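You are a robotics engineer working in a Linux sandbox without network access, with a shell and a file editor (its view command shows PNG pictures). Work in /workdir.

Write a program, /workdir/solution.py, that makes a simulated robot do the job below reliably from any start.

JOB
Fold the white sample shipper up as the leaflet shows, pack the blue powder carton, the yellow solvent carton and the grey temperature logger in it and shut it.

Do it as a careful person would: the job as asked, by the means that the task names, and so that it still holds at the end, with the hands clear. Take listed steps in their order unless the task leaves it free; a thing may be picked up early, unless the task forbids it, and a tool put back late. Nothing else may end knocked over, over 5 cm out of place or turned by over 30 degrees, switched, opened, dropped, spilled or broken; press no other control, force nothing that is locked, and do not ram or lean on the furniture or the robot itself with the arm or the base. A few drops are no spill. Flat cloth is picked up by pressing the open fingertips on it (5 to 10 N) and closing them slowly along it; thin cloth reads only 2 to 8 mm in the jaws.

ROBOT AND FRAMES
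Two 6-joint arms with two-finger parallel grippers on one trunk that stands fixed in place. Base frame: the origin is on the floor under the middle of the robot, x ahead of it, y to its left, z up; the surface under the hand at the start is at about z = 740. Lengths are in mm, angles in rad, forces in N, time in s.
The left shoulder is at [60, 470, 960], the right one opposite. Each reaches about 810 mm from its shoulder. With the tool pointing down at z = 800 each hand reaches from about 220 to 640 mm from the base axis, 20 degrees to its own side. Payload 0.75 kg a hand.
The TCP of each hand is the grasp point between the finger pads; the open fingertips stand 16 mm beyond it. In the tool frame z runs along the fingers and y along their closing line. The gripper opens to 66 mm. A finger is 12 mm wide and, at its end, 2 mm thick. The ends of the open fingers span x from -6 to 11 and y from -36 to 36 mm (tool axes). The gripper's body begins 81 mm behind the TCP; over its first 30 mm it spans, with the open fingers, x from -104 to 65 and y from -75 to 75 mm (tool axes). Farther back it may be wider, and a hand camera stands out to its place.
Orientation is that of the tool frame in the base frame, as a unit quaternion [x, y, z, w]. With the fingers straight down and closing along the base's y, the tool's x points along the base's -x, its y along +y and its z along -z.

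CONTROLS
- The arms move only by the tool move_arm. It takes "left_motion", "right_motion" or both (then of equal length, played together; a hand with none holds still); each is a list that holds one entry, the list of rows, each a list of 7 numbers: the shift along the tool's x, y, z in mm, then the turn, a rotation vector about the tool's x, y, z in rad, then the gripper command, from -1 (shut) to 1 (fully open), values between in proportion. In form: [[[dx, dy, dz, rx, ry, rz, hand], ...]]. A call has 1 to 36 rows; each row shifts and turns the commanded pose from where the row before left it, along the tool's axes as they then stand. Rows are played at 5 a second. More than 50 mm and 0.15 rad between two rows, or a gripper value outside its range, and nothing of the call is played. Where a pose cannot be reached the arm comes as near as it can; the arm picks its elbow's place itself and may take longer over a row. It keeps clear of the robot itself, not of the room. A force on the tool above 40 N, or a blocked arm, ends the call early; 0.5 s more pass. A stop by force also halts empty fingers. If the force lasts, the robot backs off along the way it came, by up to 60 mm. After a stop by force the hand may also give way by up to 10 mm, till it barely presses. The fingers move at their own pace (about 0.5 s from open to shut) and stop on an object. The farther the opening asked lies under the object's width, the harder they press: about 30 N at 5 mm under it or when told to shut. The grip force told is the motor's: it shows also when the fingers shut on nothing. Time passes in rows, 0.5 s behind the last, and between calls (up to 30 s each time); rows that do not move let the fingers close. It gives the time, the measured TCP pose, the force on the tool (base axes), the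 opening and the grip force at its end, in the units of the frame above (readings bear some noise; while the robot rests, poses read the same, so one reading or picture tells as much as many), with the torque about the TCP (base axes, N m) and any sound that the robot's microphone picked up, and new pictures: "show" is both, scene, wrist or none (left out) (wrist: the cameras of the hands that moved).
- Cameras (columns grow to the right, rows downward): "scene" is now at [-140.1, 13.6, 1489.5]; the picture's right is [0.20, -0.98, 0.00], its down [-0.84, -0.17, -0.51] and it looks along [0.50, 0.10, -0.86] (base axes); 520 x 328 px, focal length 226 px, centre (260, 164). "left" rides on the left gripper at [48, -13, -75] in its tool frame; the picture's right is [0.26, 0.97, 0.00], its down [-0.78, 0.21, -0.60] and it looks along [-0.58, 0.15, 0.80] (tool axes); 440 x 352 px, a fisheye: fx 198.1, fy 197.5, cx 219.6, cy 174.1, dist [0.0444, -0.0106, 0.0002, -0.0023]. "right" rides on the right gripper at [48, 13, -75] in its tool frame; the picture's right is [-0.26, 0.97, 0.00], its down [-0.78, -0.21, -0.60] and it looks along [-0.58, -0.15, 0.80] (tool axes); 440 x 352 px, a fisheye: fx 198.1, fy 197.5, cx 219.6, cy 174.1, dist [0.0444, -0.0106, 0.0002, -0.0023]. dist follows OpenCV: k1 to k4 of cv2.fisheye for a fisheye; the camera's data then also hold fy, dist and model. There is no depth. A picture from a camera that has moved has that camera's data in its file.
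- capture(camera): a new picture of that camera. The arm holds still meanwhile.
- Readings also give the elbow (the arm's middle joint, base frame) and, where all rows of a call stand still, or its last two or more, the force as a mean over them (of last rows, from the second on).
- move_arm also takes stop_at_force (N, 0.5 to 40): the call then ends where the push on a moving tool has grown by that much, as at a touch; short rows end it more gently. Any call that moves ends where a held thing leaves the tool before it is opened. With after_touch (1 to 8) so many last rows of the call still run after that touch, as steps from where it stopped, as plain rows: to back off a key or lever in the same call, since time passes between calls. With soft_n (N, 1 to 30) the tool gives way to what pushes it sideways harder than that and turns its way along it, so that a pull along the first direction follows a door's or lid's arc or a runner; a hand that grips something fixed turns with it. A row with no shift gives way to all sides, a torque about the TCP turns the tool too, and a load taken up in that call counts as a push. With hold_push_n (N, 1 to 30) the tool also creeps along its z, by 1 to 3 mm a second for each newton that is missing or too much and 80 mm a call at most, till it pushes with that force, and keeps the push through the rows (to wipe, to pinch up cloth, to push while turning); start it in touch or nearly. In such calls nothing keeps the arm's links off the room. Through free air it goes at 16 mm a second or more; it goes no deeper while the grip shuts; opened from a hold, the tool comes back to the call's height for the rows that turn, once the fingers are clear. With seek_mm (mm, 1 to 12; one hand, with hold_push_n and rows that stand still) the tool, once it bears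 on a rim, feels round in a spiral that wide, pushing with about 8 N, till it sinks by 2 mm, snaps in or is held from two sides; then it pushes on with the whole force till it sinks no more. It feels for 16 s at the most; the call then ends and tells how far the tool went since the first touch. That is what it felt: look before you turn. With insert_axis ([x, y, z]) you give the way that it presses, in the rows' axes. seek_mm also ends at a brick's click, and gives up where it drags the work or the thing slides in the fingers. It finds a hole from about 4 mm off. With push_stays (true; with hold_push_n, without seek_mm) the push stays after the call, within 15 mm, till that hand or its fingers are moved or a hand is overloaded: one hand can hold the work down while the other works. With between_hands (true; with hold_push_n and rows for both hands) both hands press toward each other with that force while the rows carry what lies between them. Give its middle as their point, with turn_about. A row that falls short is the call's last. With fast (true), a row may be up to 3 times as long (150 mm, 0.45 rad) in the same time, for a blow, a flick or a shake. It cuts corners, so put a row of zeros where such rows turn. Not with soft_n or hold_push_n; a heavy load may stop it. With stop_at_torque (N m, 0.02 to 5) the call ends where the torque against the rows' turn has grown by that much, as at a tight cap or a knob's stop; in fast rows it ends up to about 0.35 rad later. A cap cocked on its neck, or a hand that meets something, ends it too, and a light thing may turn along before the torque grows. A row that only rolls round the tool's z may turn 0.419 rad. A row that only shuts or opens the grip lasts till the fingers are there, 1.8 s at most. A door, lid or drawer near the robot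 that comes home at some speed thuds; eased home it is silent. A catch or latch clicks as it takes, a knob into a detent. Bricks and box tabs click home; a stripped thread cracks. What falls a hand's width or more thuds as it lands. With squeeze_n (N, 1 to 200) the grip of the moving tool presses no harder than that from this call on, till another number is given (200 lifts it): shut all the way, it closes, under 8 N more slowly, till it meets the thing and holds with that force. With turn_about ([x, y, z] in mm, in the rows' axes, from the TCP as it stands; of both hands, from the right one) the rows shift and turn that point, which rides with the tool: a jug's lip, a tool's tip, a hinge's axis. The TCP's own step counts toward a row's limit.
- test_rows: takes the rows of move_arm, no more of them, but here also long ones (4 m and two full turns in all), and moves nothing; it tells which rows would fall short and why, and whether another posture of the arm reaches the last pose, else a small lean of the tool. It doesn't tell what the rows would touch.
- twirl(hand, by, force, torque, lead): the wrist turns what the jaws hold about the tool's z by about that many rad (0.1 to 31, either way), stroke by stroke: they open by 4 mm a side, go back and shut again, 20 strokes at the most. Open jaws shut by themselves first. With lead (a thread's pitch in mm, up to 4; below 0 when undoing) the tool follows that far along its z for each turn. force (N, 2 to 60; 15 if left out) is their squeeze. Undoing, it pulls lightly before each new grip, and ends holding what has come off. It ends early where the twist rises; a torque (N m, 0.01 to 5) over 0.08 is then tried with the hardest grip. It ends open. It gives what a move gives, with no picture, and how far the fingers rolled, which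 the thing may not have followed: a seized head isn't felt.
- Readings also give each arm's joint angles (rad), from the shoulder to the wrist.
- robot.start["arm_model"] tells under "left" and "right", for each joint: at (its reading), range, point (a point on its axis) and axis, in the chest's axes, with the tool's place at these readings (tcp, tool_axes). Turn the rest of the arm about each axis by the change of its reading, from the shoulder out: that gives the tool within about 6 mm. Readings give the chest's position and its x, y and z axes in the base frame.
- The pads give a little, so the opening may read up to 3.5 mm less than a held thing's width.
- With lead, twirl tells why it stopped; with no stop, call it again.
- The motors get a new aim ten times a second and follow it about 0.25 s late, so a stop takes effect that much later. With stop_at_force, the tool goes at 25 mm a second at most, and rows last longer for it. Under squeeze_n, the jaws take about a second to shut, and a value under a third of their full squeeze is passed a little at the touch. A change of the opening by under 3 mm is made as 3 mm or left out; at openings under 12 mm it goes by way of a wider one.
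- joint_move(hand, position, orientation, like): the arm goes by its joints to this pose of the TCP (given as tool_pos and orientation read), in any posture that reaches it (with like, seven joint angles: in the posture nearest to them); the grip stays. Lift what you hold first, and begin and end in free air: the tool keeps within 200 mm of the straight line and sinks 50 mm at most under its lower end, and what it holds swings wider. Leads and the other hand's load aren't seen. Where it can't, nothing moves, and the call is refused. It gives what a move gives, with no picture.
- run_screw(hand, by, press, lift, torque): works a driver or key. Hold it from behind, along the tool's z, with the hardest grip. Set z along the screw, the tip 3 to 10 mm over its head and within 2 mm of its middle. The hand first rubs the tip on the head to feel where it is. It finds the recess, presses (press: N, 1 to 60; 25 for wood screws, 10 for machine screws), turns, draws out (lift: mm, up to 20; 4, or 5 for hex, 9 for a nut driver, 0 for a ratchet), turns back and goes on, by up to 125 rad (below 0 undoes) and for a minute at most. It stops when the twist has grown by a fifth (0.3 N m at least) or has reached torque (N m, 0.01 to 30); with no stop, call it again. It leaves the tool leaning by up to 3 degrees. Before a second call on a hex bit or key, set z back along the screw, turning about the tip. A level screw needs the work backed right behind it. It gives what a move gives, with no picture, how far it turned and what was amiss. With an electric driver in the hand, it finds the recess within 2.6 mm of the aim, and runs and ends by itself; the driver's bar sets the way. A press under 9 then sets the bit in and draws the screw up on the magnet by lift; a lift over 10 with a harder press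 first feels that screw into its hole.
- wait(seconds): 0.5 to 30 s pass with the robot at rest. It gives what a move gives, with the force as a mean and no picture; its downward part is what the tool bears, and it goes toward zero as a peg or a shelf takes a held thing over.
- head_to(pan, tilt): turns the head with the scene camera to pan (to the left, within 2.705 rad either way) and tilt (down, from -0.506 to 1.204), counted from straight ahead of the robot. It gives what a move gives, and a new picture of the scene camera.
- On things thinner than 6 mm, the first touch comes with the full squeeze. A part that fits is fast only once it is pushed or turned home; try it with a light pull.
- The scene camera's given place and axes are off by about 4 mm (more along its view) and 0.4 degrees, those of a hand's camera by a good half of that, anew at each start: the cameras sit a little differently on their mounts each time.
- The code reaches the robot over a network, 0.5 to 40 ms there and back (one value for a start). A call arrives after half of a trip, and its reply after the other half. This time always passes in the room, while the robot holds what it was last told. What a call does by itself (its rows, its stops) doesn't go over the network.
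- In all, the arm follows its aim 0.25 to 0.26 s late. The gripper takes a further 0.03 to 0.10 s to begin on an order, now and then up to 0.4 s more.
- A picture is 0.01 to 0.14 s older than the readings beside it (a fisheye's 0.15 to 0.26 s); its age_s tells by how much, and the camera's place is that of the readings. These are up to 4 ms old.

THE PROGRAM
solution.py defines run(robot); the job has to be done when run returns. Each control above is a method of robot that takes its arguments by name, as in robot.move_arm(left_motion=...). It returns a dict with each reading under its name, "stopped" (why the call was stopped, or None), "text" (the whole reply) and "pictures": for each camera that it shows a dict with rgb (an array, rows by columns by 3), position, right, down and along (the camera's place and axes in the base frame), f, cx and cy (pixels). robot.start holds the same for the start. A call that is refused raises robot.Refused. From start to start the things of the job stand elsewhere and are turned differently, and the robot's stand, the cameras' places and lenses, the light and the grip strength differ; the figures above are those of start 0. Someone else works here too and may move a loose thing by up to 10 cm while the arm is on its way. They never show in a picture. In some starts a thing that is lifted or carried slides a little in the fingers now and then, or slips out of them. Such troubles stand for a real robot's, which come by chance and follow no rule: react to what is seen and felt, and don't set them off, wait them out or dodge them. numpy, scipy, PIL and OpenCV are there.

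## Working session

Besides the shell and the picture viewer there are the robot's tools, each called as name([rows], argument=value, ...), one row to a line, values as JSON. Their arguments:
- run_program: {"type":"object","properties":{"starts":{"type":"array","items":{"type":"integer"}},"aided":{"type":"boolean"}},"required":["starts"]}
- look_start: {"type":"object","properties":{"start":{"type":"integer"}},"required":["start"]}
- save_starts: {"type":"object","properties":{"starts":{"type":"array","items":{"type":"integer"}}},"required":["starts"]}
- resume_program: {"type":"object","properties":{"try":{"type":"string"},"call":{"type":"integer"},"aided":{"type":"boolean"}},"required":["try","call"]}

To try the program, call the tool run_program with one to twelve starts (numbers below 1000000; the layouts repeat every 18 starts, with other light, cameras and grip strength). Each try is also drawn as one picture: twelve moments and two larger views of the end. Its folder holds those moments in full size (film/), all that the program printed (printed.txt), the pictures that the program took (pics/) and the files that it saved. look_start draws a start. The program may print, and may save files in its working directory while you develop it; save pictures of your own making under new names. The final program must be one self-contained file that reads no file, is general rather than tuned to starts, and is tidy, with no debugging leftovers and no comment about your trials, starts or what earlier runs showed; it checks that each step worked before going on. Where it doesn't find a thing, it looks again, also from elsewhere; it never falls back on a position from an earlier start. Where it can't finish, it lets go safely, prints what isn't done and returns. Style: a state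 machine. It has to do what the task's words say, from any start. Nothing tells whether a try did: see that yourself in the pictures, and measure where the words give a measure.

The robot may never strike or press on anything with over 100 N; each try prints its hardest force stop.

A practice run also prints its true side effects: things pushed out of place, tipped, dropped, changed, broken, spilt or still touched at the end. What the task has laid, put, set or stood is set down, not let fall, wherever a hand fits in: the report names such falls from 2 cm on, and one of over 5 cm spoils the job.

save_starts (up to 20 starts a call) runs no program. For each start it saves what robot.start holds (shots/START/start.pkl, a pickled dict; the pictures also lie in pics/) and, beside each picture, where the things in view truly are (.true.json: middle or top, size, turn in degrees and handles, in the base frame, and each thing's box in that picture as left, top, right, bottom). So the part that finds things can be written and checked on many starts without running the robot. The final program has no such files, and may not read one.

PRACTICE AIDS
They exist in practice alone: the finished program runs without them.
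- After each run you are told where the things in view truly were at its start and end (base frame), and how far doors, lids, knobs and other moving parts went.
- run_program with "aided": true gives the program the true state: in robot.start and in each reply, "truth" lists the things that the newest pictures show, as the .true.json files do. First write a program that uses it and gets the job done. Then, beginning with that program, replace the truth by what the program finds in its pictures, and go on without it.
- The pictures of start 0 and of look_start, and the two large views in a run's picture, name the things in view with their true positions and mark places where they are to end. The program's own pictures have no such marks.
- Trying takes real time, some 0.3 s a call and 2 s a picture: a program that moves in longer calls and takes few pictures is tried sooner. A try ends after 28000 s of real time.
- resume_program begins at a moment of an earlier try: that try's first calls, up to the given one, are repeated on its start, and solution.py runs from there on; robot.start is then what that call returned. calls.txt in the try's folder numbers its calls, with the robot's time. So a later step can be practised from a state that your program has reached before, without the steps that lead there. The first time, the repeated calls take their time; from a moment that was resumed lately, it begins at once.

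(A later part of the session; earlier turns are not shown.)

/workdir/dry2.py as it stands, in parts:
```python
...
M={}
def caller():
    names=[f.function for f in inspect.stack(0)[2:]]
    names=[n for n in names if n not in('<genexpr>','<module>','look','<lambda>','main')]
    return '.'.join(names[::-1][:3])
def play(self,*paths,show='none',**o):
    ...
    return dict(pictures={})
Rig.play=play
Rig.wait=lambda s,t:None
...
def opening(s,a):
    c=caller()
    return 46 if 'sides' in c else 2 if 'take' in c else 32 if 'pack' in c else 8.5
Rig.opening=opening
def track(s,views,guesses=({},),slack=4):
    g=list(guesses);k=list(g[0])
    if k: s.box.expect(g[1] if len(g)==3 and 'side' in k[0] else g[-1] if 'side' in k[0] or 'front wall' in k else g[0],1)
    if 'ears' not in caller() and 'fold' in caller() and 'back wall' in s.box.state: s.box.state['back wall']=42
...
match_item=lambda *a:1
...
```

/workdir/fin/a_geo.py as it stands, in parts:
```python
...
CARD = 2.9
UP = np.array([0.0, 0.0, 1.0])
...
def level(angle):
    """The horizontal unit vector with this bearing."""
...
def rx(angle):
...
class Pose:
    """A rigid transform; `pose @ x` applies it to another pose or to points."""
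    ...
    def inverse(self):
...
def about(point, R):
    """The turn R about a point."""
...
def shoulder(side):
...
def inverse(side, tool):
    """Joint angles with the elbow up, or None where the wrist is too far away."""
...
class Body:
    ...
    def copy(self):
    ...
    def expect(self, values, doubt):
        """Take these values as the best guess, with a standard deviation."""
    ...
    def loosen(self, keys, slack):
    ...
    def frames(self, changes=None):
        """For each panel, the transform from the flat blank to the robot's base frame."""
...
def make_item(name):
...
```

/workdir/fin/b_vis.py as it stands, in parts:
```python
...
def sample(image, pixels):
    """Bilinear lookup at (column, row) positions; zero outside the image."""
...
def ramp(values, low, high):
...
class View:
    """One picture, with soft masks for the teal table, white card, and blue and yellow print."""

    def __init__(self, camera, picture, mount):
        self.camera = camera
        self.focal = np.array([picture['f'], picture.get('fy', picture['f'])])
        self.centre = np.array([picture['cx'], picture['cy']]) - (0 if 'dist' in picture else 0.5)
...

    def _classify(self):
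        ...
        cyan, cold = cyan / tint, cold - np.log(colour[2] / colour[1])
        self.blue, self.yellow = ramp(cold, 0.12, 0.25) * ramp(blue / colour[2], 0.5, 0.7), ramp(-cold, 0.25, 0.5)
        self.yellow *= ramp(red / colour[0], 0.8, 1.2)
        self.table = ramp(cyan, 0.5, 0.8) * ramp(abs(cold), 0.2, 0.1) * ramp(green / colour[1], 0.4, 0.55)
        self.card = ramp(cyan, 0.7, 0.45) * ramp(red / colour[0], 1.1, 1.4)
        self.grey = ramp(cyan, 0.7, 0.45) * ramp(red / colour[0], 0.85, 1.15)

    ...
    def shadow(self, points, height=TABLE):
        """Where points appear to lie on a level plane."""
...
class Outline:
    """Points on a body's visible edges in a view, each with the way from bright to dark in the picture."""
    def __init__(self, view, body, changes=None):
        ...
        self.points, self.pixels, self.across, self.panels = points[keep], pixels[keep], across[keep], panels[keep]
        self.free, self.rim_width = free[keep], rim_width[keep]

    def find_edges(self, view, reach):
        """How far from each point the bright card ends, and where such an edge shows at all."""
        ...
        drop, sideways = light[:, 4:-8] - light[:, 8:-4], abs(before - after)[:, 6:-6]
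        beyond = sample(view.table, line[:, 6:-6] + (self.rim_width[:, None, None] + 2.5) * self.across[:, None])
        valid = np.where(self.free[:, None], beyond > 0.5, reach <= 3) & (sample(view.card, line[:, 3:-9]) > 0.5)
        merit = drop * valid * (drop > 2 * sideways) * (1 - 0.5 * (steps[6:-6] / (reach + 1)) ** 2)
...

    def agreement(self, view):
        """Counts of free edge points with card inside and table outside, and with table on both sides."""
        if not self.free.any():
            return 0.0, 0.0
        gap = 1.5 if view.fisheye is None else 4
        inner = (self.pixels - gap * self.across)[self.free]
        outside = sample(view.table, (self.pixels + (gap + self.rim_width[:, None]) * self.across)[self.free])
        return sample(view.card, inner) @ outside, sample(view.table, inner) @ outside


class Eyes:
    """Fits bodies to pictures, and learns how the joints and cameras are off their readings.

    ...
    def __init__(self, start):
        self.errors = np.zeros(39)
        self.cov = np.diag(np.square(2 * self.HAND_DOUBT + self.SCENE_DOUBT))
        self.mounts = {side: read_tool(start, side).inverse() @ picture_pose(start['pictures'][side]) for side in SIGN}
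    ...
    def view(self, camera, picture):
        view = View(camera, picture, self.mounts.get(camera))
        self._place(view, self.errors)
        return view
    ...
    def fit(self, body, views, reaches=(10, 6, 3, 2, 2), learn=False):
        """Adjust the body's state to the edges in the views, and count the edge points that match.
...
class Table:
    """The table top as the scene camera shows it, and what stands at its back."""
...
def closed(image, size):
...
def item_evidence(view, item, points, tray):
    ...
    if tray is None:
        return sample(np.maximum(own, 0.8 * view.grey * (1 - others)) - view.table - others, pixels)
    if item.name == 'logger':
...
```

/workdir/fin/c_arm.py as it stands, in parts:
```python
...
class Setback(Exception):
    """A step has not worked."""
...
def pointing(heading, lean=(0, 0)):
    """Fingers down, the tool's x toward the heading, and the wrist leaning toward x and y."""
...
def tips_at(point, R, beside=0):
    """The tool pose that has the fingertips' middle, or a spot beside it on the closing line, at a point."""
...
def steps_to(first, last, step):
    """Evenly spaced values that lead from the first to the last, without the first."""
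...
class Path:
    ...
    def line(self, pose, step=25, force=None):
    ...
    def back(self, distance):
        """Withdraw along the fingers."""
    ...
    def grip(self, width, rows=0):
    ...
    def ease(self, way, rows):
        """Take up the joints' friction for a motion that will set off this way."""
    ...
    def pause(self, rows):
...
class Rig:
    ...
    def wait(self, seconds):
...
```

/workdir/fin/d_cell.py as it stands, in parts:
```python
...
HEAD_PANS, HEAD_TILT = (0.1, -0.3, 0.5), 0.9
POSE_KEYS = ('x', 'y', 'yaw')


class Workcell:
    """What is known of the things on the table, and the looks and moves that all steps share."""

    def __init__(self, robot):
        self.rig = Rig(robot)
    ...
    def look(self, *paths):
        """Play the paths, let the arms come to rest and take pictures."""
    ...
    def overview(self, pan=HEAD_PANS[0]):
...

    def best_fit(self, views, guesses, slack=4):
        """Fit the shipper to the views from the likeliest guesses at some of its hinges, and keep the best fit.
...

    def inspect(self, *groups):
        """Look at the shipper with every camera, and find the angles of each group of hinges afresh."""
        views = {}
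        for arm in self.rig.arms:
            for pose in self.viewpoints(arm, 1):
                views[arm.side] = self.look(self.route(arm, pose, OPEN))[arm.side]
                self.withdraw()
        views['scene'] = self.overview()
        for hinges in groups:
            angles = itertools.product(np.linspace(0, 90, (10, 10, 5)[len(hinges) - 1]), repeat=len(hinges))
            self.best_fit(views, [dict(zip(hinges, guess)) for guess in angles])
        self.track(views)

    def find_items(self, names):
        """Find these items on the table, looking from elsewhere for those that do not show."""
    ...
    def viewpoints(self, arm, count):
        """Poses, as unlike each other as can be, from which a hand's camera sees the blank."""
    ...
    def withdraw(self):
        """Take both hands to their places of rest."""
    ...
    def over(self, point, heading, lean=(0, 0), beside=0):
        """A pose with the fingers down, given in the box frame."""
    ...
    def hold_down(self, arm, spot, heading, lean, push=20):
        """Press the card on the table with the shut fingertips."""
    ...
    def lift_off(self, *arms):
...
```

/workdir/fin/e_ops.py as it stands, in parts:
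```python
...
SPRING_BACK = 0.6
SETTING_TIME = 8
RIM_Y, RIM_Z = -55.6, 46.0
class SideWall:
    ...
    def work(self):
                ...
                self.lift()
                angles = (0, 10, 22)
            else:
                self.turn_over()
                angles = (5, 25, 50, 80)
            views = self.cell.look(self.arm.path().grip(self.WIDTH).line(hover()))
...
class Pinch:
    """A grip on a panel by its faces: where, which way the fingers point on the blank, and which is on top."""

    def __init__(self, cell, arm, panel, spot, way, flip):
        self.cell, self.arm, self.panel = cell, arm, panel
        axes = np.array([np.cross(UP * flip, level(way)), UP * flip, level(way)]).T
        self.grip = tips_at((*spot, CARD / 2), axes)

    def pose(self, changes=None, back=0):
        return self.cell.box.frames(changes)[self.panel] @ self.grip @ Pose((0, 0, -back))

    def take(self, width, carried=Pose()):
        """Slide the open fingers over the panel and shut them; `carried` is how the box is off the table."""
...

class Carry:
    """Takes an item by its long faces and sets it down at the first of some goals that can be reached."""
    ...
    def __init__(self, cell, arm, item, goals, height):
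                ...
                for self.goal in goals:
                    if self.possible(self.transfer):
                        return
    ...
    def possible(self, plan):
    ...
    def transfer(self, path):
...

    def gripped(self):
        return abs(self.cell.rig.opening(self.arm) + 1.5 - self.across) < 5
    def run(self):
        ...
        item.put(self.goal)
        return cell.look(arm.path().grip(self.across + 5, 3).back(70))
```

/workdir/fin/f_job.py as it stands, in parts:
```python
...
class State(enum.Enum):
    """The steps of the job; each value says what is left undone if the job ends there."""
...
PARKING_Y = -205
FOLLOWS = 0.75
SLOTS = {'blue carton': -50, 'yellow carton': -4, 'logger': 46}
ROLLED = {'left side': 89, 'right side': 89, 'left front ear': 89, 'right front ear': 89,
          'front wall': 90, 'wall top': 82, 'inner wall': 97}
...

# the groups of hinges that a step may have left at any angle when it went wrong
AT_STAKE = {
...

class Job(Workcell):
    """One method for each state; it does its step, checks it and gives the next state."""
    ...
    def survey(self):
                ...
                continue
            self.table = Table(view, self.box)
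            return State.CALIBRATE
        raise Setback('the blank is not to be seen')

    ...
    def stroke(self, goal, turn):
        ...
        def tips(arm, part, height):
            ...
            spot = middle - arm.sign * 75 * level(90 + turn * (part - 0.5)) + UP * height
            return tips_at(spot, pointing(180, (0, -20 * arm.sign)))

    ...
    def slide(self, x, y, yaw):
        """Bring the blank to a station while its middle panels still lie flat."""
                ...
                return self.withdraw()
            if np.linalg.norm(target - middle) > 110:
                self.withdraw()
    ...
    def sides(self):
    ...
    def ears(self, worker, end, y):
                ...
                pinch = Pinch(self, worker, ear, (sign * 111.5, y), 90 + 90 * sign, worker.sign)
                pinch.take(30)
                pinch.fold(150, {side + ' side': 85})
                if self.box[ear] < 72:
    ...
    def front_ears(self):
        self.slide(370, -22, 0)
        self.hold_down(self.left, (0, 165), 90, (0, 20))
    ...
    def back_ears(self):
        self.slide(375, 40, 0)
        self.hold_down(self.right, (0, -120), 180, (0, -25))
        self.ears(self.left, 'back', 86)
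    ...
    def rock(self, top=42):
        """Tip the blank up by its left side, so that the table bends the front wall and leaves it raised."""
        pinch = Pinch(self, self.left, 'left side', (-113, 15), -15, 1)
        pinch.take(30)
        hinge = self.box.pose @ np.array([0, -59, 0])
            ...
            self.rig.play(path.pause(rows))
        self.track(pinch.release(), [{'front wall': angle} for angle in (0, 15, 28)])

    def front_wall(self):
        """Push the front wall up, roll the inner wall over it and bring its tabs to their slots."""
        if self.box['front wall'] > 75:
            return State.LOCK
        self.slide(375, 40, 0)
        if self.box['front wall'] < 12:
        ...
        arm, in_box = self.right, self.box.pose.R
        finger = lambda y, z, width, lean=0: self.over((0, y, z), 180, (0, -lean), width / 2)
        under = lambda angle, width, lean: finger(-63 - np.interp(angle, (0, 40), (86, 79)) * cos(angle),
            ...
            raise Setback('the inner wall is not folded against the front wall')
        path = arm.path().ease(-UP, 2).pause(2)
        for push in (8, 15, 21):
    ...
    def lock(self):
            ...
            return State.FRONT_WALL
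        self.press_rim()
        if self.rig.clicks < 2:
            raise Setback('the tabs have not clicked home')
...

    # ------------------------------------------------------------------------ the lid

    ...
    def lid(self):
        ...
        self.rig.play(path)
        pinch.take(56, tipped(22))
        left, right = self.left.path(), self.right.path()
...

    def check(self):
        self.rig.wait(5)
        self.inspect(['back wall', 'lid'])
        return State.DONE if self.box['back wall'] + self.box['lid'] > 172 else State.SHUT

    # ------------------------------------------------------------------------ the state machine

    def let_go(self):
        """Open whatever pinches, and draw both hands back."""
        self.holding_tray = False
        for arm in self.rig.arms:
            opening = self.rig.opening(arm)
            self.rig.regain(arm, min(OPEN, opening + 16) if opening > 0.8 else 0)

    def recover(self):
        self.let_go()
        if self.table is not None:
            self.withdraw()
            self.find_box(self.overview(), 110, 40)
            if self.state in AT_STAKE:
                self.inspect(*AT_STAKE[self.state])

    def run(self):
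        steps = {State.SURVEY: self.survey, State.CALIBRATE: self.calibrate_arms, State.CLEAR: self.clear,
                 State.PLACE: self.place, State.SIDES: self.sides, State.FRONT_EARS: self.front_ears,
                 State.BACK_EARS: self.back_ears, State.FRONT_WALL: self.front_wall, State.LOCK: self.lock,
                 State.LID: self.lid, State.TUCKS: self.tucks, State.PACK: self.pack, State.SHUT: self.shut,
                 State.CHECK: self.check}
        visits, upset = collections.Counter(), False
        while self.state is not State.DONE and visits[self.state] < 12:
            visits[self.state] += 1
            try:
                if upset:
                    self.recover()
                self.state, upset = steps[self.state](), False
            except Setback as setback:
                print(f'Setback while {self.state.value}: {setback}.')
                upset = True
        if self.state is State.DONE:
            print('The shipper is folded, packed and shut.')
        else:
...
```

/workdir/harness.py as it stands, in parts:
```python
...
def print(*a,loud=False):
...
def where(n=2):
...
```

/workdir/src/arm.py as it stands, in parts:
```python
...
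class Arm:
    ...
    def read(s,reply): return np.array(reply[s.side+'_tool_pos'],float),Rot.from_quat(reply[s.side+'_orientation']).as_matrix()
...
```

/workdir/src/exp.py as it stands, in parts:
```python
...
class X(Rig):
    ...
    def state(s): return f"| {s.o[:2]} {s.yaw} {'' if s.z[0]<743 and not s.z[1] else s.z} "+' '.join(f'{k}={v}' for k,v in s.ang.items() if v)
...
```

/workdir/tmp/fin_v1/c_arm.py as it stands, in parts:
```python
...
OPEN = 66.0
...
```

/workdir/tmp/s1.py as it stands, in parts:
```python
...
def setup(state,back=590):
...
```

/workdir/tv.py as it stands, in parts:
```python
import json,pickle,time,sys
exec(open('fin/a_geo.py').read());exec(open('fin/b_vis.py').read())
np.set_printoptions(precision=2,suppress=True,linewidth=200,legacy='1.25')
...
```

View /workdir/tmp/a.png

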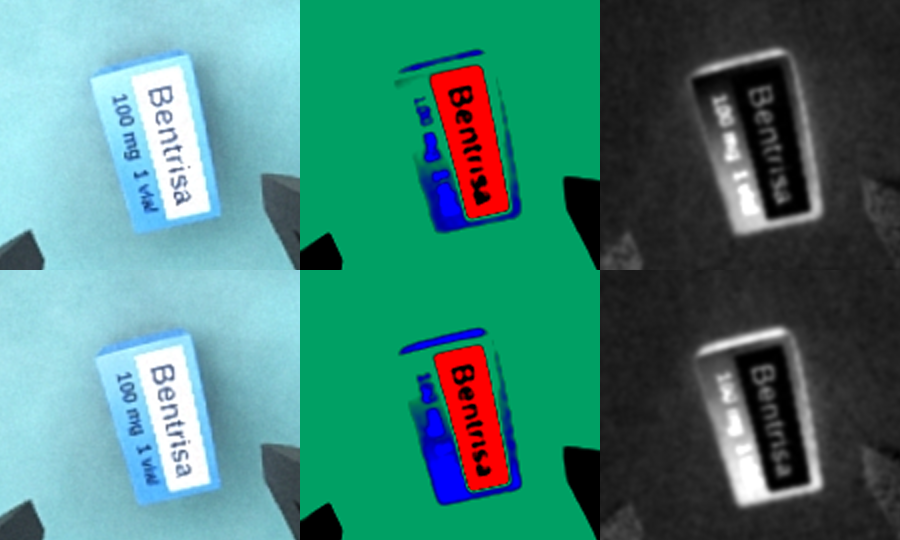

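```bash
cd /workdir && python3 - <<'E'
p='fin/b_vis.py';s=open(p).read()
s=s.replace("""        self.blue, self.yellow = ramp(cold, 0.12, 0.25) * ramp(blue / colour[2], 0.5, 0.7), ramp(-cold, 0.25, 0.5)
        self.yellow *= ramp(red / colour[0], 0.8, 1.2)
        self.table = ramp(cyan, 0.5, 0.8) * ramp(abs(cold), 0.2, 0.1) * ramp(green / colour[1], 0.4, 0.55)
""","""        cold *= 1 + 1.5 * ramp(blue, 225, 255) * (cold > 0)
        self.blue = ramp(cold, 0.12, 0.25) * ramp(blue / colour[2], 0.5, 0.7)
        self.yellow = ramp(-cold, 0.25, 0.5) * ramp(red / colour[0], 0.8, 1.2)
        self.table = ramp(cyan, 0.5, 0.8) * ramp(abs(cold), 0.2, 0.1) * ramp(green / colour[1], 0.4, 0.55)
""")
s=s.replace("""        return sample(np.maximum(own, 0.8 * view.grey * (1 - others)) - view.table - others, pixels)""","""        return closed(sample(np.maximum(own, 0.8 * view.grey * (1 - others)) - view.table - others, pixels), 9)""")
s=s.replace('''    def __init__(self, camera, picture, mount):
        self.camera = camera
''','''    def __init__(self, camera, picture, mount, brink):
        self.camera, self.brink = camera, brink
''')
s=s.replace("""        view = View(camera, picture, self.mounts.get(camera))
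""","""        view = View(camera, picture, self.mounts.get(camera), self.brink)
""")
s=s.replace("""        self.errors = np.zeros(39)
""","""        self.errors, self.brink = np.zeros(39), 0.0
""")
s=s.replace('''    """One picture, with soft masks for the teal table, white card, and blue and yellow print."""
''','''    """One picture, with soft masks for the teal table, white card, grey things, and blue and yellow print.

    `brink` is the x of the table's front edge; nearer things are seen against the floor or the robot.
    """
''')
s=s.replace("""        self.free, self.rim_width = free[keep], rim_width[keep]
""","""        self.free, self.rim_width = free[keep], rim_width[keep]
        self.over_brink = view.shadow(self.points)[:, 0] < view.brink + 12
""")
s=s.replace("""        beyond = sample(view.table, line[:, 6:-6] + (self.rim_width[:, None, None] + 2.5) * self.across[:, None])
""","""        beyond = self.backdrop(view, line[:, 6:-6] + (self.rim_width[:, None, None] + 2.5) * self.across[:, None])
""")
s=s.replace('''    def find_edges(self, view, reach):''','''    def backdrop(self, view, pixels):
        """How much the pixels that belong to each point look like what lies behind the body there."""
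        return np.where(self.over_brink[:, None], 1 - sample(view.card, pixels), sample(view.table, pixels))

    def find_edges(self, view, reach):''')
old=s[s.index("    def agreement"):s.index("class Eyes")]
new='''    def agreement(self, view):
        """Counts of free edge points with card inside and none outside, and with table on both sides."""
        if not self.free.any():
            return 0.0, 0.0
        gap = 1.5 if view.fisheye is None else 4
        inner, outer = self.pixels - gap * self.across, self.pixels + (gap + self.rim_width[:, None]) * self.across
        return (sample(view.card, inner) @ (self.backdrop(view, outer[:, None])[:, 0] * self.free),
                sample(view.table, inner) @ (sample(view.table, outer) * self.free))


'''
s=s.replace(old,new)
open(p,'w').write(s)

p='fin/d_cell.py';s=open(p).read()
old=s[s.index("    def best_fit"):s.index("    def track")]
new='''    def best_fit(self, views, guesses):
        """Fit the shipper to the views from the likeliest guesses at some of its hinges, and keep the best fit.

        The first guess stands unless another is clearly better. Gives the numbers of edge points
        that speak for the result and against it.
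        """
        views, trials = list(views.values()), []
        agreement = lambda box, guess=None: np.sum([Outline(view, box, guess).agreement(view) for view in views], 0)
        others = guesses[1:]
        if len(others) > 3:
            others = sorted(others, key=lambda guess: agreement(self.box, guess) @ [-1, 1])[:3]
        for guess in [guesses[0], *others]:
            box = self.box.copy()
            box.loosen(('x', 'y'), 4)
            box.loosen(['yaw'], 2)
            box.loosen(box.hinges, 0.5)
            box.expect(guess, 6)
            matched, against = self.eyes.fit(box, views), agreement(box)[1]
            trials.append((matched - 2 * against - 8 * bool(trials), matched, against, box))
        _, matched, against, self.box = max(trials, key=lambda trial: trial[0])
        return matched, against

'''
s=s.replace(old,new)
old=s[s.index("    def inspect"):s.index("    def find_items")]
new='''    def inspect(self, *groups):
        """Look at the shipper with every camera, and choose afresh from each group of guesses."""
        views = {}
        for arm in self.rig.arms:
            for pose in self.viewpoints(arm, 1):
                views[arm.side] = self.look(self.route(arm, pose, OPEN))[arm.side]
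                self.withdraw()
        views['scene'] = self.overview()
        for guesses in groups:
            self.best_fit(views, [{hinge: self.box[hinge] for hinge in guesses[0]}, *guesses])
        self.track(views)

'''
s=s.replace(old,new)
s=s.replace('''POSE_KEYS = ('x', 'y', 'yaw')
''','''POSE_KEYS = ('x', 'y', 'yaw')


def sweep(*hinges):
    """Guesses that take these hinges through all their angles."""
    return [dict(zip(hinges, angles)) for angles in itertools.product(range(0, 91, 10), repeat=len(hinges))]
''')
open(p,'w').write(s)

p='fin/e_ops.py';s=open(p).read()
old=s[s.index("    def take(self"):s.index("class Carry")]
new='''    def check(self):
        if not 0.8 < self.cell.rig.opening(self.arm) < 5:
            raise Setback(f'the {self.panel} is not between the fingers')

    def take(self, width, posture=None, carried=None):
        """Slide the open fingers over the panel and shut them.

        `posture` gives angles to which the fingers bring some hinges as they shut, and `carried` is
        how the box is held off the table.
        """
        cell, arm, moved = self.cell, self.arm, carried or Pose()
        astride = lambda back: moved @ Pose(self.pose().p, self.pose(posture).R) @ Pose((0, 0, -back))
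        route = cell.route(arm, astride(45 + self.depth), width)
        if carried:
            cell.rig.play(route)
        else:
            cell.track(cell.look(route))
        path = arm.path().line(astride(0), 12).grip(0).line(moved @ self.pose(posture), 4)
        cell.rig.play(path.pause(4), squeeze_n=200)
        cell.box.expect(posture or {}, 3)
        self.check()

    def release(self):
        """Open, draw back and look."""
        return self.cell.look(self.arm.path().grip(20, 3).back(45 + self.depth))

    def fold(self, top, posture):
        """Bend the panel far over till its crease has set, and let it go at its new rest."""
        cell, path = self.cell, self.arm.path()
        start, rest = cell.box[self.panel], SPRING_BACK * top
        path.line(self.pose(posture), 6)
        for angle in steps_to(start, top, 6):
            path.line(self.pose({**posture, self.panel: angle}))
        cell.rig.play(path)
        cell.rig.wait(SETTING_TIME)
        self.check()
        path = self.arm.path()
        for angle in steps_to(top, rest - 4, 6):
            path.line(self.pose({**posture, self.panel: angle}))
        cell.rig.play(path)
        cell.box.expect({self.panel: rest - 2}, 3)
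        cell.box.loosen(posture, 4)
        cell.track(self.release(), [{self.panel: angle} for angle in (rest - 2, rest - 30, start)])


'''
s=s.replace(old,new)
s=s.replace('''    def __init__(self, cell, arm, panel, spot, way, flip):
        self.cell, self.arm, self.panel = cell, arm, panel
''','''    def __init__(self, cell, arm, panel, spot, way, flip, depth=0):
        self.cell, self.arm, self.panel, self.depth = cell, arm, panel, depth
''')
s=s.replace("self.grip = tips_at((*spot, CARD / 2), axes)","self.grip = tips_at((*spot, CARD / 2) + depth * level(way), axes)")
s=s.replace('''    def pose(self, changes=None, back=0):
        return self.cell.box.frames(changes)[self.panel] @ self.grip @ Pose((0, 0, -back))''','''    def pose(self, changes=None):
        return self.cell.box.frames(changes)[self.panel] @ self.grip''')
s=s.replace("if self.possible(self.transfer):","if self.possible(lambda path: self.retreat(self.transfer(path))):")
s=s.replace('''    def gripped(self):''','''    def retreat(self, path):
        return path.grip(self.across + 5, 3).back(60)

    def gripped(self):''')
s=s.replace("cell.look(arm.path().grip(self.across + 5, 3).back(70))","cell.look(self.retreat(arm.path()))")
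s=s.replace("angles = (5, 25, 50, 80)","angles = (80, 50, 25, 5)").replace("angles = (0, 10, 22)","angles = (0, 12, 28)")
open(p,'w').write(s)

p='fin/f_job.py';s=open(p).read()
old=s[s.index("# the groups of hinges"):s.index("class Job")]
new='''WALL_GUESSES = [{'front wall': angle, 'wall top': bend, 'inner wall': bend}
                for angle in range(0, 91, 10) for bend in range(0, 91, 10)]

# guesses at the hinges that a step may have left at any angle when it went wrong
AT_STAKE = {
    State.SIDES: [sweep('left side'), sweep('right side')],
    State.FRONT_EARS: [sweep('left side', 'left front ear'), sweep('right side', 'right front ear')],
    State.BACK_EARS: [sweep('left side', 'left back ear'), sweep('right side', 'right back ear')],
    State.FRONT_WALL: [WALL_GUESSES, sweep('left side')],
    State.LOCK: [WALL_GUESSES],
    State.LID: [sweep('back wall', 'lid'), sweep('right wing')],
    State.TUCKS: [sweep('back wall', 'lid'), sweep('right wing'), sweep('left wing'), sweep('flap')],
    State.SHUT: [sweep('back wall', 'lid'), sweep('flap')],
}


'''
s=s.replace(old,new).replace("87}\n\nWALL_G","87}\nWALL_G")
s=s.replace("self.inspect(['back wall', 'lid'])","self.inspect(*AT_STAKE[State.SHUT])")
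s=s.replace("""            self.table = Table(view, self.box)
""","""            self.table = Table(view, self.box)
            self.eyes.brink = self.table.front
""")
s=s.replace("""            return tips_at(spot, pointing(180, (0, -20 * arm.sign)))""","""            return tips_at(spot, pointing(180, (np.interp(spot[0], (370, 500), (0, -25)), -20 * arm.sign)))""")
s=s.replace("if np.linalg.norm(target - middle) > 110:","if np.linalg.norm(target - middle) > 110 or np.linalg.norm(middle - shoulder('right')) > 760:")
s=s.replace("""                pinch.take(30)
                pinch.fold(150, {side + ' side': 85})""","""                pinch.take(30, {side + ' side': 86})
                pinch.fold(150, {side + ' side': 86})""")
s=s.replace("pinch.take(56, tipped(22))","pinch.take(56, carried=tipped(22))")
s=s.replace("""(-113, 15), -15, 1)
        pinch.take(30)""","""(-113, 15), -15, 1, 15)
        pinch.take(30, {'left side': 88})""")
s=s.replace("""        self.track(pinch.release(), [{'front wall': angle} for angle in (0, 15, 28)])""","""        self.box.loosen(['left side'], 6)
        self.track(pinch.release(), [{'front wall': angle} for angle in (0, 15, 28)])""")
s=s.replace("self.over((0, y, z), 180, (0, -lean), width / 2)","self.over((WALL_GRIP_X, y, z), 180, (0, -lean), width / 2)")
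s=s.replace("FOLLOWS = 0.75\n","FOLLOWS = 0.75\nWALL_GRIP_X = 22\n")
s=s.replace("""        if self.box['front wall'] > 75:
            return State.LOCK
""","")
old=s[s.index("        path = arm.path().ease(-UP, 2).pause(2)"):s.index("    # ------------------------------------------------------------------------ the lid")]
new='''        self.box.expect({**ROLLED, 'wall top': 65, 'inner wall': 114}, 3)
        self.holding_tray = True
        return State.LOCK

    def press_rim(self, arm, x, heading, lean=(0, 0)):
        """Press on the top of the front wall, which drives the tabs home."""
        at = lambda z: self.over((x, RIM_Y + 2, z), heading, lean)
        self.track(self.look(self.route(arm, at(RIM_Z + 45), 0)))
        path = arm.path().line(at(RIM_Z + 12)).line(at(RIM_Z + 3), 3)
        for push in (6, 12, 20):
            path.line(at(RIM_Z + 3 - push / 6), force=-push * UP).pause(2)
        self.rig.play(path)

    def lock(self):
        """Press the tabs into their slots while the right hand loosely holds the double wall together."""
        if not self.holding_tray:
            return State.FRONT_WALL
        self.rig.play(self.right.path().pause(4), squeeze_n=5)
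        self.lift_off(self.left)
        clicks = self.rig.clicks
        self.press_rim(self.left, -62, -90, (-22, 8))
        if self.rig.clicks == clicks:
            raise Setback('the tabs have not clicked home')
        self.rig.play(self.right.path().grip(40, 3), squeeze_n=200)
        self.box.expect(ROLLED, 2)
        self.lift_off(self.left, self.right)
        self.holding_tray = False
        self.withdraw()
        return State.LID

'''
s=s.replace(old,new)
s=s.replace("""        self.press_rim()
        self.withdraw()""","""        self.press_rim(self.right, 0, 90)
        self.lift_off(self.right)
        self.withdraw()""")
s=s.replace("self.slide(370, -22, 0)","self.slide(*FRONT_EARS_STATION)").replace("""        self.slide(375, 40, 0)
        self.hold_down(self.right""","""        self.slide(*BACK_EARS_STATION)
        self.hold_down(self.right""").replace("self.slide(375, 40, 0)","self.slide(*FRONT_WALL_STATION)")
s=s.replace("WALL_GRIP_X = 22\n","WALL_GRIP_X = 22\nFRONT_EARS_STATION = (370, -22, 0)\nBACK_EARS_STATION = (375, 40, 0)\nFRONT_WALL_STATION = (375, 40, 0)\n")
open(p,'w').write(s)
E
cat > tmp/v.py <<'E'
exec(open('tmp/ld.py').read())
J=snap('042_start10',12);J.eyes.brink=0
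for f in ('042_start10/pics/019_right','042_start10/pics/028_right'):
    v=J.eyes.view('right',loadpic('runs/'+f));it=make_item('blue carton');it.state.update(x=430,y=-104);print(match_item(v,it,21),it.state)
J=snap('042_start12',170);J.eyes.brink=J.table.front;print(J.table.front)
for f,c in (('182_left','left'),('184_right','right'),('186_scene','scene')):
    v=J.eyes.view(c,loadpic('runs/042_start12/pics/'+f))
    print(c,[np.round(Outline(v,J.box,{'left front ear':a}).agreement(v)) for a in (0,40,85)])
E
python3 tmp/v.py; python3 t7.py $(seq 0 17) | cut -c1-110 | awk -F'|' '{print $1 "|" $2}' | tr '\n' ' '; ls tmp/s1.py && cat tmp/s1.py | head -30; sed -n 60,80p dry2.py
```

```text
0.5798062086105347 {'x': 439.0, 'y': -105.5, 'yaw': 72.0}
0.6996720433235168 {'x': 439.0, 'y': -105.5, 'yaw': 75.0}
248.0
left [array([132.,   0.], dtype=float32), array([121.,   1.], dtype=float32), array([127.,   0.], dtype=float32)]
right [array([150.,   0.], dtype=float32), array([150.,   0.], dtype=float32), array([150.,   0.], dtype=float32)]
scene [array([175.,   0.], dtype=float32), array([176.,   0.], dtype=float32), array([176.,   0.], dtype=float32)]
0 | 7 1 -0  1 | 1 -2 -0  2 | 1 -6 0  3 | -0 11 0  4 | 9 2 -0  5 | -0 2 0  6 | 2 -4 0  7 | -4 2 -0  8 | 2 -2 -0  9 | 3 -4 -1  10 | 8 2 0  11 | 4 5 0  12 | -3 7 0  13 | 2 -4 -1  14 | -9 4 0  15 | 1 -6 1  16 | 0 1 -0  17 | 2 -3 0  tmp/s1.py
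import sys;sys.argv=sys.argv[:1]
src=open('dry2.py').read().replace("if __name__=='__main__'","if 0");exec(src)
import io,contextlib
def setup(state,back=590):
    global J,NOISE,rng
    NOISE=0;M.clear();J=Job(Fake());J.rig.clicks=2
    for a in J.rig.arms: a.q=a.solve(a.rest)
    J.table=type('T',(),dict(back=back,wall=cuboid([back],range(20,500,10),range(740,1000,20)),margin=lambda s,p:99))()
    J.box.expect(state,1);return J
H=Workcell.hold_down
def trial(fn,state,over,back=590,only=None):
    J=setup(state,back)
    Workcell.hold_down=lambda s,arm,spot,heading,lean,push=20:H(s,arm,*over,push)
    try: fn(J)
    except Setback as e: return -99,str(e)
    w=sorted((round(v),k.split('.')[-1],a) for k,m in M.items() for a,v in m.items() if a!='rows' and (only is None or a[0]==only or a=='hands'))
    return w[0][0],w[:3]
        import traceback;print('FAILED',e,[(f.name,f.lineno) for f in traceback.extract_tb(e.__traceback__)[2:6]])
    for k,m in M.items():
        low={a:round(v) for a,v in m.items() if a!='rows' and v<(12 if quiet else 25)}
        if low or not quiet: print(k,m['rows'],low)
    print('rows',sum(m['rows'] for m in M.values()))
if __name__=='__main__': main(*map(int,sys.argv[1:3]),quiet=len(sys.argv)>3)
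```

```bash
cd /workdir && cat > tmp/s2.py <<'E'
exec(open('tmp/s1.py').read())
def worst(fn,state,st,only=None):
    res=[]
    for dx,dy,dyaw in ((-8,0,-4),(8,5,4),(8,-5,-4),(-8,0,4)):
        J=setup({**state,'x':st[0]+dx,'y':st[1]+dy,'yaw':st[2]+dyaw})
        for k,n in enumerate(SLOTS): J.items[n]=make_item(n);J.items[n].state.update(x=310+80*k,y=-244)
        J.slide=lambda *a:None
        try: fn(J)
        except Setback as e: return -99,str(e)
        res+=[(round(v),k.split('.')[-1],a) for k,m in M.items() for a,v in m.items() if a!='rows']
    res.sort();seen={};[seen.setdefault(r[2],r) for r in res]
    return res[0][0],list(seen.values())[:4]
S={'left side':78,'right side':78}
if sys.flags.optimize==0 and __name__=='__main__':
  import os
  if os.environ['W']=='f':
    for st in ((370,-22,0),(370,-22,8),(365,-22,12),(372,-30,12),(365,-30,18),(375,-40,10)): print(st,*worst(Job.front_ears,S,st))
  else:
    for st in ((375,40,0),(375,40,-8),(372,40,-12),(378,50,-12),(370,50,-18),(380,60,-10)): print(st,*worst(Job.back_ears,S,st))
E
(W=f python3 tmp/s2.py > tmp/f.txt &  W=b python3 tmp/s2.py > tmp/b.txt; wait); cat tmp/f.txt tmp/b.txt
```

```text
(370, -22, 0) -99 the left front ear is not between the fingers
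(370, -22, 8) -99 the left front ear is not between the fingers
(365, -22, 12) -99 the left front ear is not between the fingers
(372, -30, 12) -99 the left front ear is not between the fingers
(365, -30, 18) -99 the left front ear is not between the fingers
(375, -40, 10) -99 the left front ear is not between the fingers
(375, 40, 0) -99 the left back ear is not between the fingers
(375, 40, -8) -99 the left back ear is not between the fingers
(372, 40, -12) -99 the left back ear is not between the fingers
(378, 50, -12) -99 the left back ear is not between the fingers
(370, 50, -18) -99 the left back ear is not between the fingers
(380, 60, -10) -99 the left back ear is not between the fingers
```

```bash
cd /workdir && python3 - <<'E'
s=open('dry2.py').read()
s=s.replace("2 if 'take' in c else","2 if 'take' in c or 'check' in c else")
s=s.replace("Rig.play=play","def play2(self,*p,**k): self.clicks+=1;return play(self,*p,**k)\nRig.play=play2").replace("inspect.stack(0)[2:]]","inspect.stack(0)[2:] if f.function!='play2']")
open('dry2.py','w').write(s)
E
(W=f python3 tmp/s2.py > tmp/f.txt &  W=b python3 tmp/s2.py > tmp/b.txt; wait); cat tmp/f.txt tmp/b.txt
```

```text
(370, -22, 0) -99 the left front ear is not between the fingers
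(370, -22, 8) -99 the left front ear is not between the fingers
(365, -22, 12) -99 the left front ear is not between the fingers
(372, -30, 12) -99 the left front ear is not between the fingers
(365, -30, 18) -99 the left front ear is not between the fingers
(375, -40, 10) -99 the left front ear is not between the fingers
(375, 40, 0) -99 the left back ear is not between the fingers
(375, 40, -8) -99 the left back ear is not between the fingers
(372, 40, -12) -99 the left back ear is not between the fingers
(378, 50, -12) -99 the left back ear is not between the fingers
(370, 50, -18) -99 the left back ear is not between the fingers
(380, 60, -10) -99 the left back ear is not between the fingers
```

```bash
cd /workdir && python3 - <<'E'
s=open('dry2.py').read()
s=s.replace("""    c=caller()
    return 46 if 'sides' in c else 2 if 'take' in c or 'check' in c else 32 if 'pack' in c else 8.5""","""    return {'check':2,'gripped':31,'tip':46,'turn_over':46}.get(sys._getframe(1).f_code.co_name,8.5)""")
s=s.replace("""def caller():
    names=[f.function for f in inspect.stack(0)[2:] if f.function!='play2']""","""def caller():
    names=[];f=sys._getframe(2)
    while f: names.append(f.f_code.co_name);f=f.f_back
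    names=[n for n in names if n not in('play2','worst','trial')]""")
open('dry2.py','w').write(s)
E
(W=f python3 tmp/s2.py > tmp/f.txt &  W=b python3 tmp/s2.py > tmp/b.txt; wait); cat tmp/f.txt tmp/b.txt
```

```text
(370, -22, 0) 22 [(22, 'fold', 'hands'), (23, 'fold', 'rq3'), (24, 'take', 'rplate'), (25, 'fold', 'rq2')]
(370, -22, 8) -99 the right arm does not reach [456. -34. 784.]
(365, -22, 12) -99 the right arm does not reach [491. -71. 826.]
(372, -30, 12) -99 the right arm does not reach [498. -79. 826.]
(365, -30, 18) -99 the right arm does not reach [495. -66. 826.]
(375, -40, 10) 14 [(14, 'fold', 'rq3'), (16, 'fold', 'rq2'), (22, 'fold', 'hands'), (24, 'take', 'rplate')]
(375, 40, 0) 24 [(24, 'take', 'lplate'), (28, 'fold', 'hands'), (38, 'fold', 'lq3'), (38, 'take', 'lq6')]
(375, 40, -8) 20 [(20, 'fold', 'lq3'), (22, 'fold', 'lq2'), (24, 'take', 'lplate'), (28, 'fold', 'hands')]
(372, 40, -12) 12 [(12, 'take', 'lq3'), (16, 'fold', 'lq2'), (24, 'take', 'lplate'), (28, 'fold', 'hands')]
(378, 50, -12) 16 [(16, 'take', 'lq3'), (22, 'fold', 'lq2'), (24, 'take', 'lplate'), (28, 'fold', 'hands')]
(370, 50, -18) -99 the left arm does not reach [499.  83. 826.]
(380, 60, -10) 24 [(24, 'take', 'lplate'), (28, 'fold', 'hands'), (32, 'take', 'lq3'), (34, 'hold_down', 'rq5')]
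```

```bash
cd /workdir && sed -i 's/FRONT_EARS_STATION = (370, -22, 0)/FRONT_EARS_STATION = (371, -32, 0)/' fin/f_job.py && (python3 dry2.py 724 1 | grep -v "{}" > tmp/f.txt & python3 dry2.py 590 2 q > tmp/b.txt; wait); cut -c1-150 tmp/f.txt tmp/b.txt
```

```text
FAILED the left side stays down [('work', 92)]
sides.work.lift 21 {'hands': 23}
sides.work.turn_over 179 {'lq5': 23, 'hands': 19}
rows 579
FAILED the left side stays down [('work', 92)]
rows 578
```

```bash
cd /workdir && python3 - <<'E'
s=open('dry2.py').read()
s=s.replace("g[1] if len(g)==3 and 'side' in k[0] else g[-1] if 'side' in k[0] or 'front wall' in k else g[0]","g[-1] if len(g)==3 and ('side' in k[0] or 'front wall' in k) else g[0]")
open('dry2.py','w').write(s)
E
(python3 dry2.py 724 1 | grep -v "{}" > tmp/f.txt & python3 dry2.py 590 2 q > tmp/b.txt; wait); cut -c1-150 tmp/f.txt tmp/b.txt
```

```text
FAILED the left arm does not reach [291.   7. 809.] [('rock', 211), ('line', 152), ('to', 141), ('solve', 78)]
sides.hold_down 55 {'lbox': 25}
sides.work.lift 42 {'hands': 23}
sides.work.turn_over 54 {'lq5': 25, 'hands': 19}
sides.lift_off 10 {'lbox': 25}
front_ears.slide.stroke 53 {'lbox': 14, 'rbox': 25}
front_ears.ears.take 52 {'rplate': 24}
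front_ears.ears.fold 90 {'rplate': 25, 'hands': 22}
back_ears.slide.stroke 44 {'rbox': 22}
back_ears.ears.take 50 {'lplate': 25}
back_ears.ears.fold 90 {'lplate': 25}
front_wall.rock.take 28 {'lplate': 23}
rows 1020
FAILED the left arm does not reach [310.  -6. 845.] [('press_rim', 253), ('route', 177), ('solve', 78)]
rows 1197
```

```bash
cd /workdir && cat > tmp/v.py <<'E'
exec(open('tmp/s2.py').read().split("S={")[0])
J=setup({'x':376,'y':30,'yaw':0,'left side':88})
for h in (-90,90):
  for lean in ((-22,8),(-22,20),(-15,15)):
    print(h,lean,[inverse('left',J.over((-62,RIM_Y+2,z),h,lean)).round() for z in (91,46)])
for way,flip in ((-15,1),(-25,1),(-35,1),(-25,-1)):
    p=Pinch(J,J.left,'left side',(-113,15),way,flip,15);hinge=J.box.pose@np.array([0,-59,0])
    print(way,flip,[np.round(q) if (q:=inverse('left',about(hinge,rx(a))@p.pose())) is not None else None for a in (0,20,42)],(p.pose()@TIP))
E
python3 tmp/v.py
```

```text
-90 (-22, 8) [array([ 69.,  36.,  82., -23.,  49., 173.]), array([ 69.,  41.,  83., -26.,  44., 176.])]
-90 (-22, 20) [array([ 67.,  31.,  94., -24.,  30., 176.]), array([  67.,   36.,   95.,  -30.,   25., -178.])]
-90 (-15, 15) [array([ 65.,  33.,  86., -11.,  41., 162.]), array([ 65.,  38.,  87., -13.,  35., 164.])]
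90 (-22, 8) [array([ 70.,  38.,  78., -23.,  51.,  -8.]), array([ 70.,  42.,  80., -25.,  45.,  -4.])]
90 (-22, 20) [array([ 68.,  32.,  91., -24.,  32.,  -5.]), array([ 68.,  37.,  92., -29.,  26.,   1.])]
90 (-15, 15) [array([ 66.,  35.,  83., -11.,  43., -17.]), array([ 66.,  39.,  84., -12.,  37., -16.])]
-15 1 [array([ 60.,  35.,  99.,  11.,  33., -39.]), array([ 64.,  43.,  76.,  -4.,  65., -24.]), array([ 68.,  69.,  26., -12., 110., -24.])] [289.1  41.1 753.5]
-25 1 [array([ 57.,  33., 106.,  33.,  22., -62.]), array([ 62.,  38.,  86.,   1.,  51., -29.]), array([ 67.,  56.,  50.,  -8.,  90., -23.])] [289.   38.7 754.3]
-35 1 [array([  55.,   33.,  112.,   76.,   19., -107.]), array([ 60.,  34.,  95.,  10.,  38., -38.]), array([ 66.,  47.,  64.,  -5.,  74., -24.])] [289.   36.4 755.7]
-25 -1 [array([ 56.,  33., 108.,  36.,  21., 114.]), array([ 62.,  37.,  89.,   1.,  49., 151.]), array([ 67.,  53.,  54.,  -8.,  88., 157.])] [289.   38.7 754.3]
```

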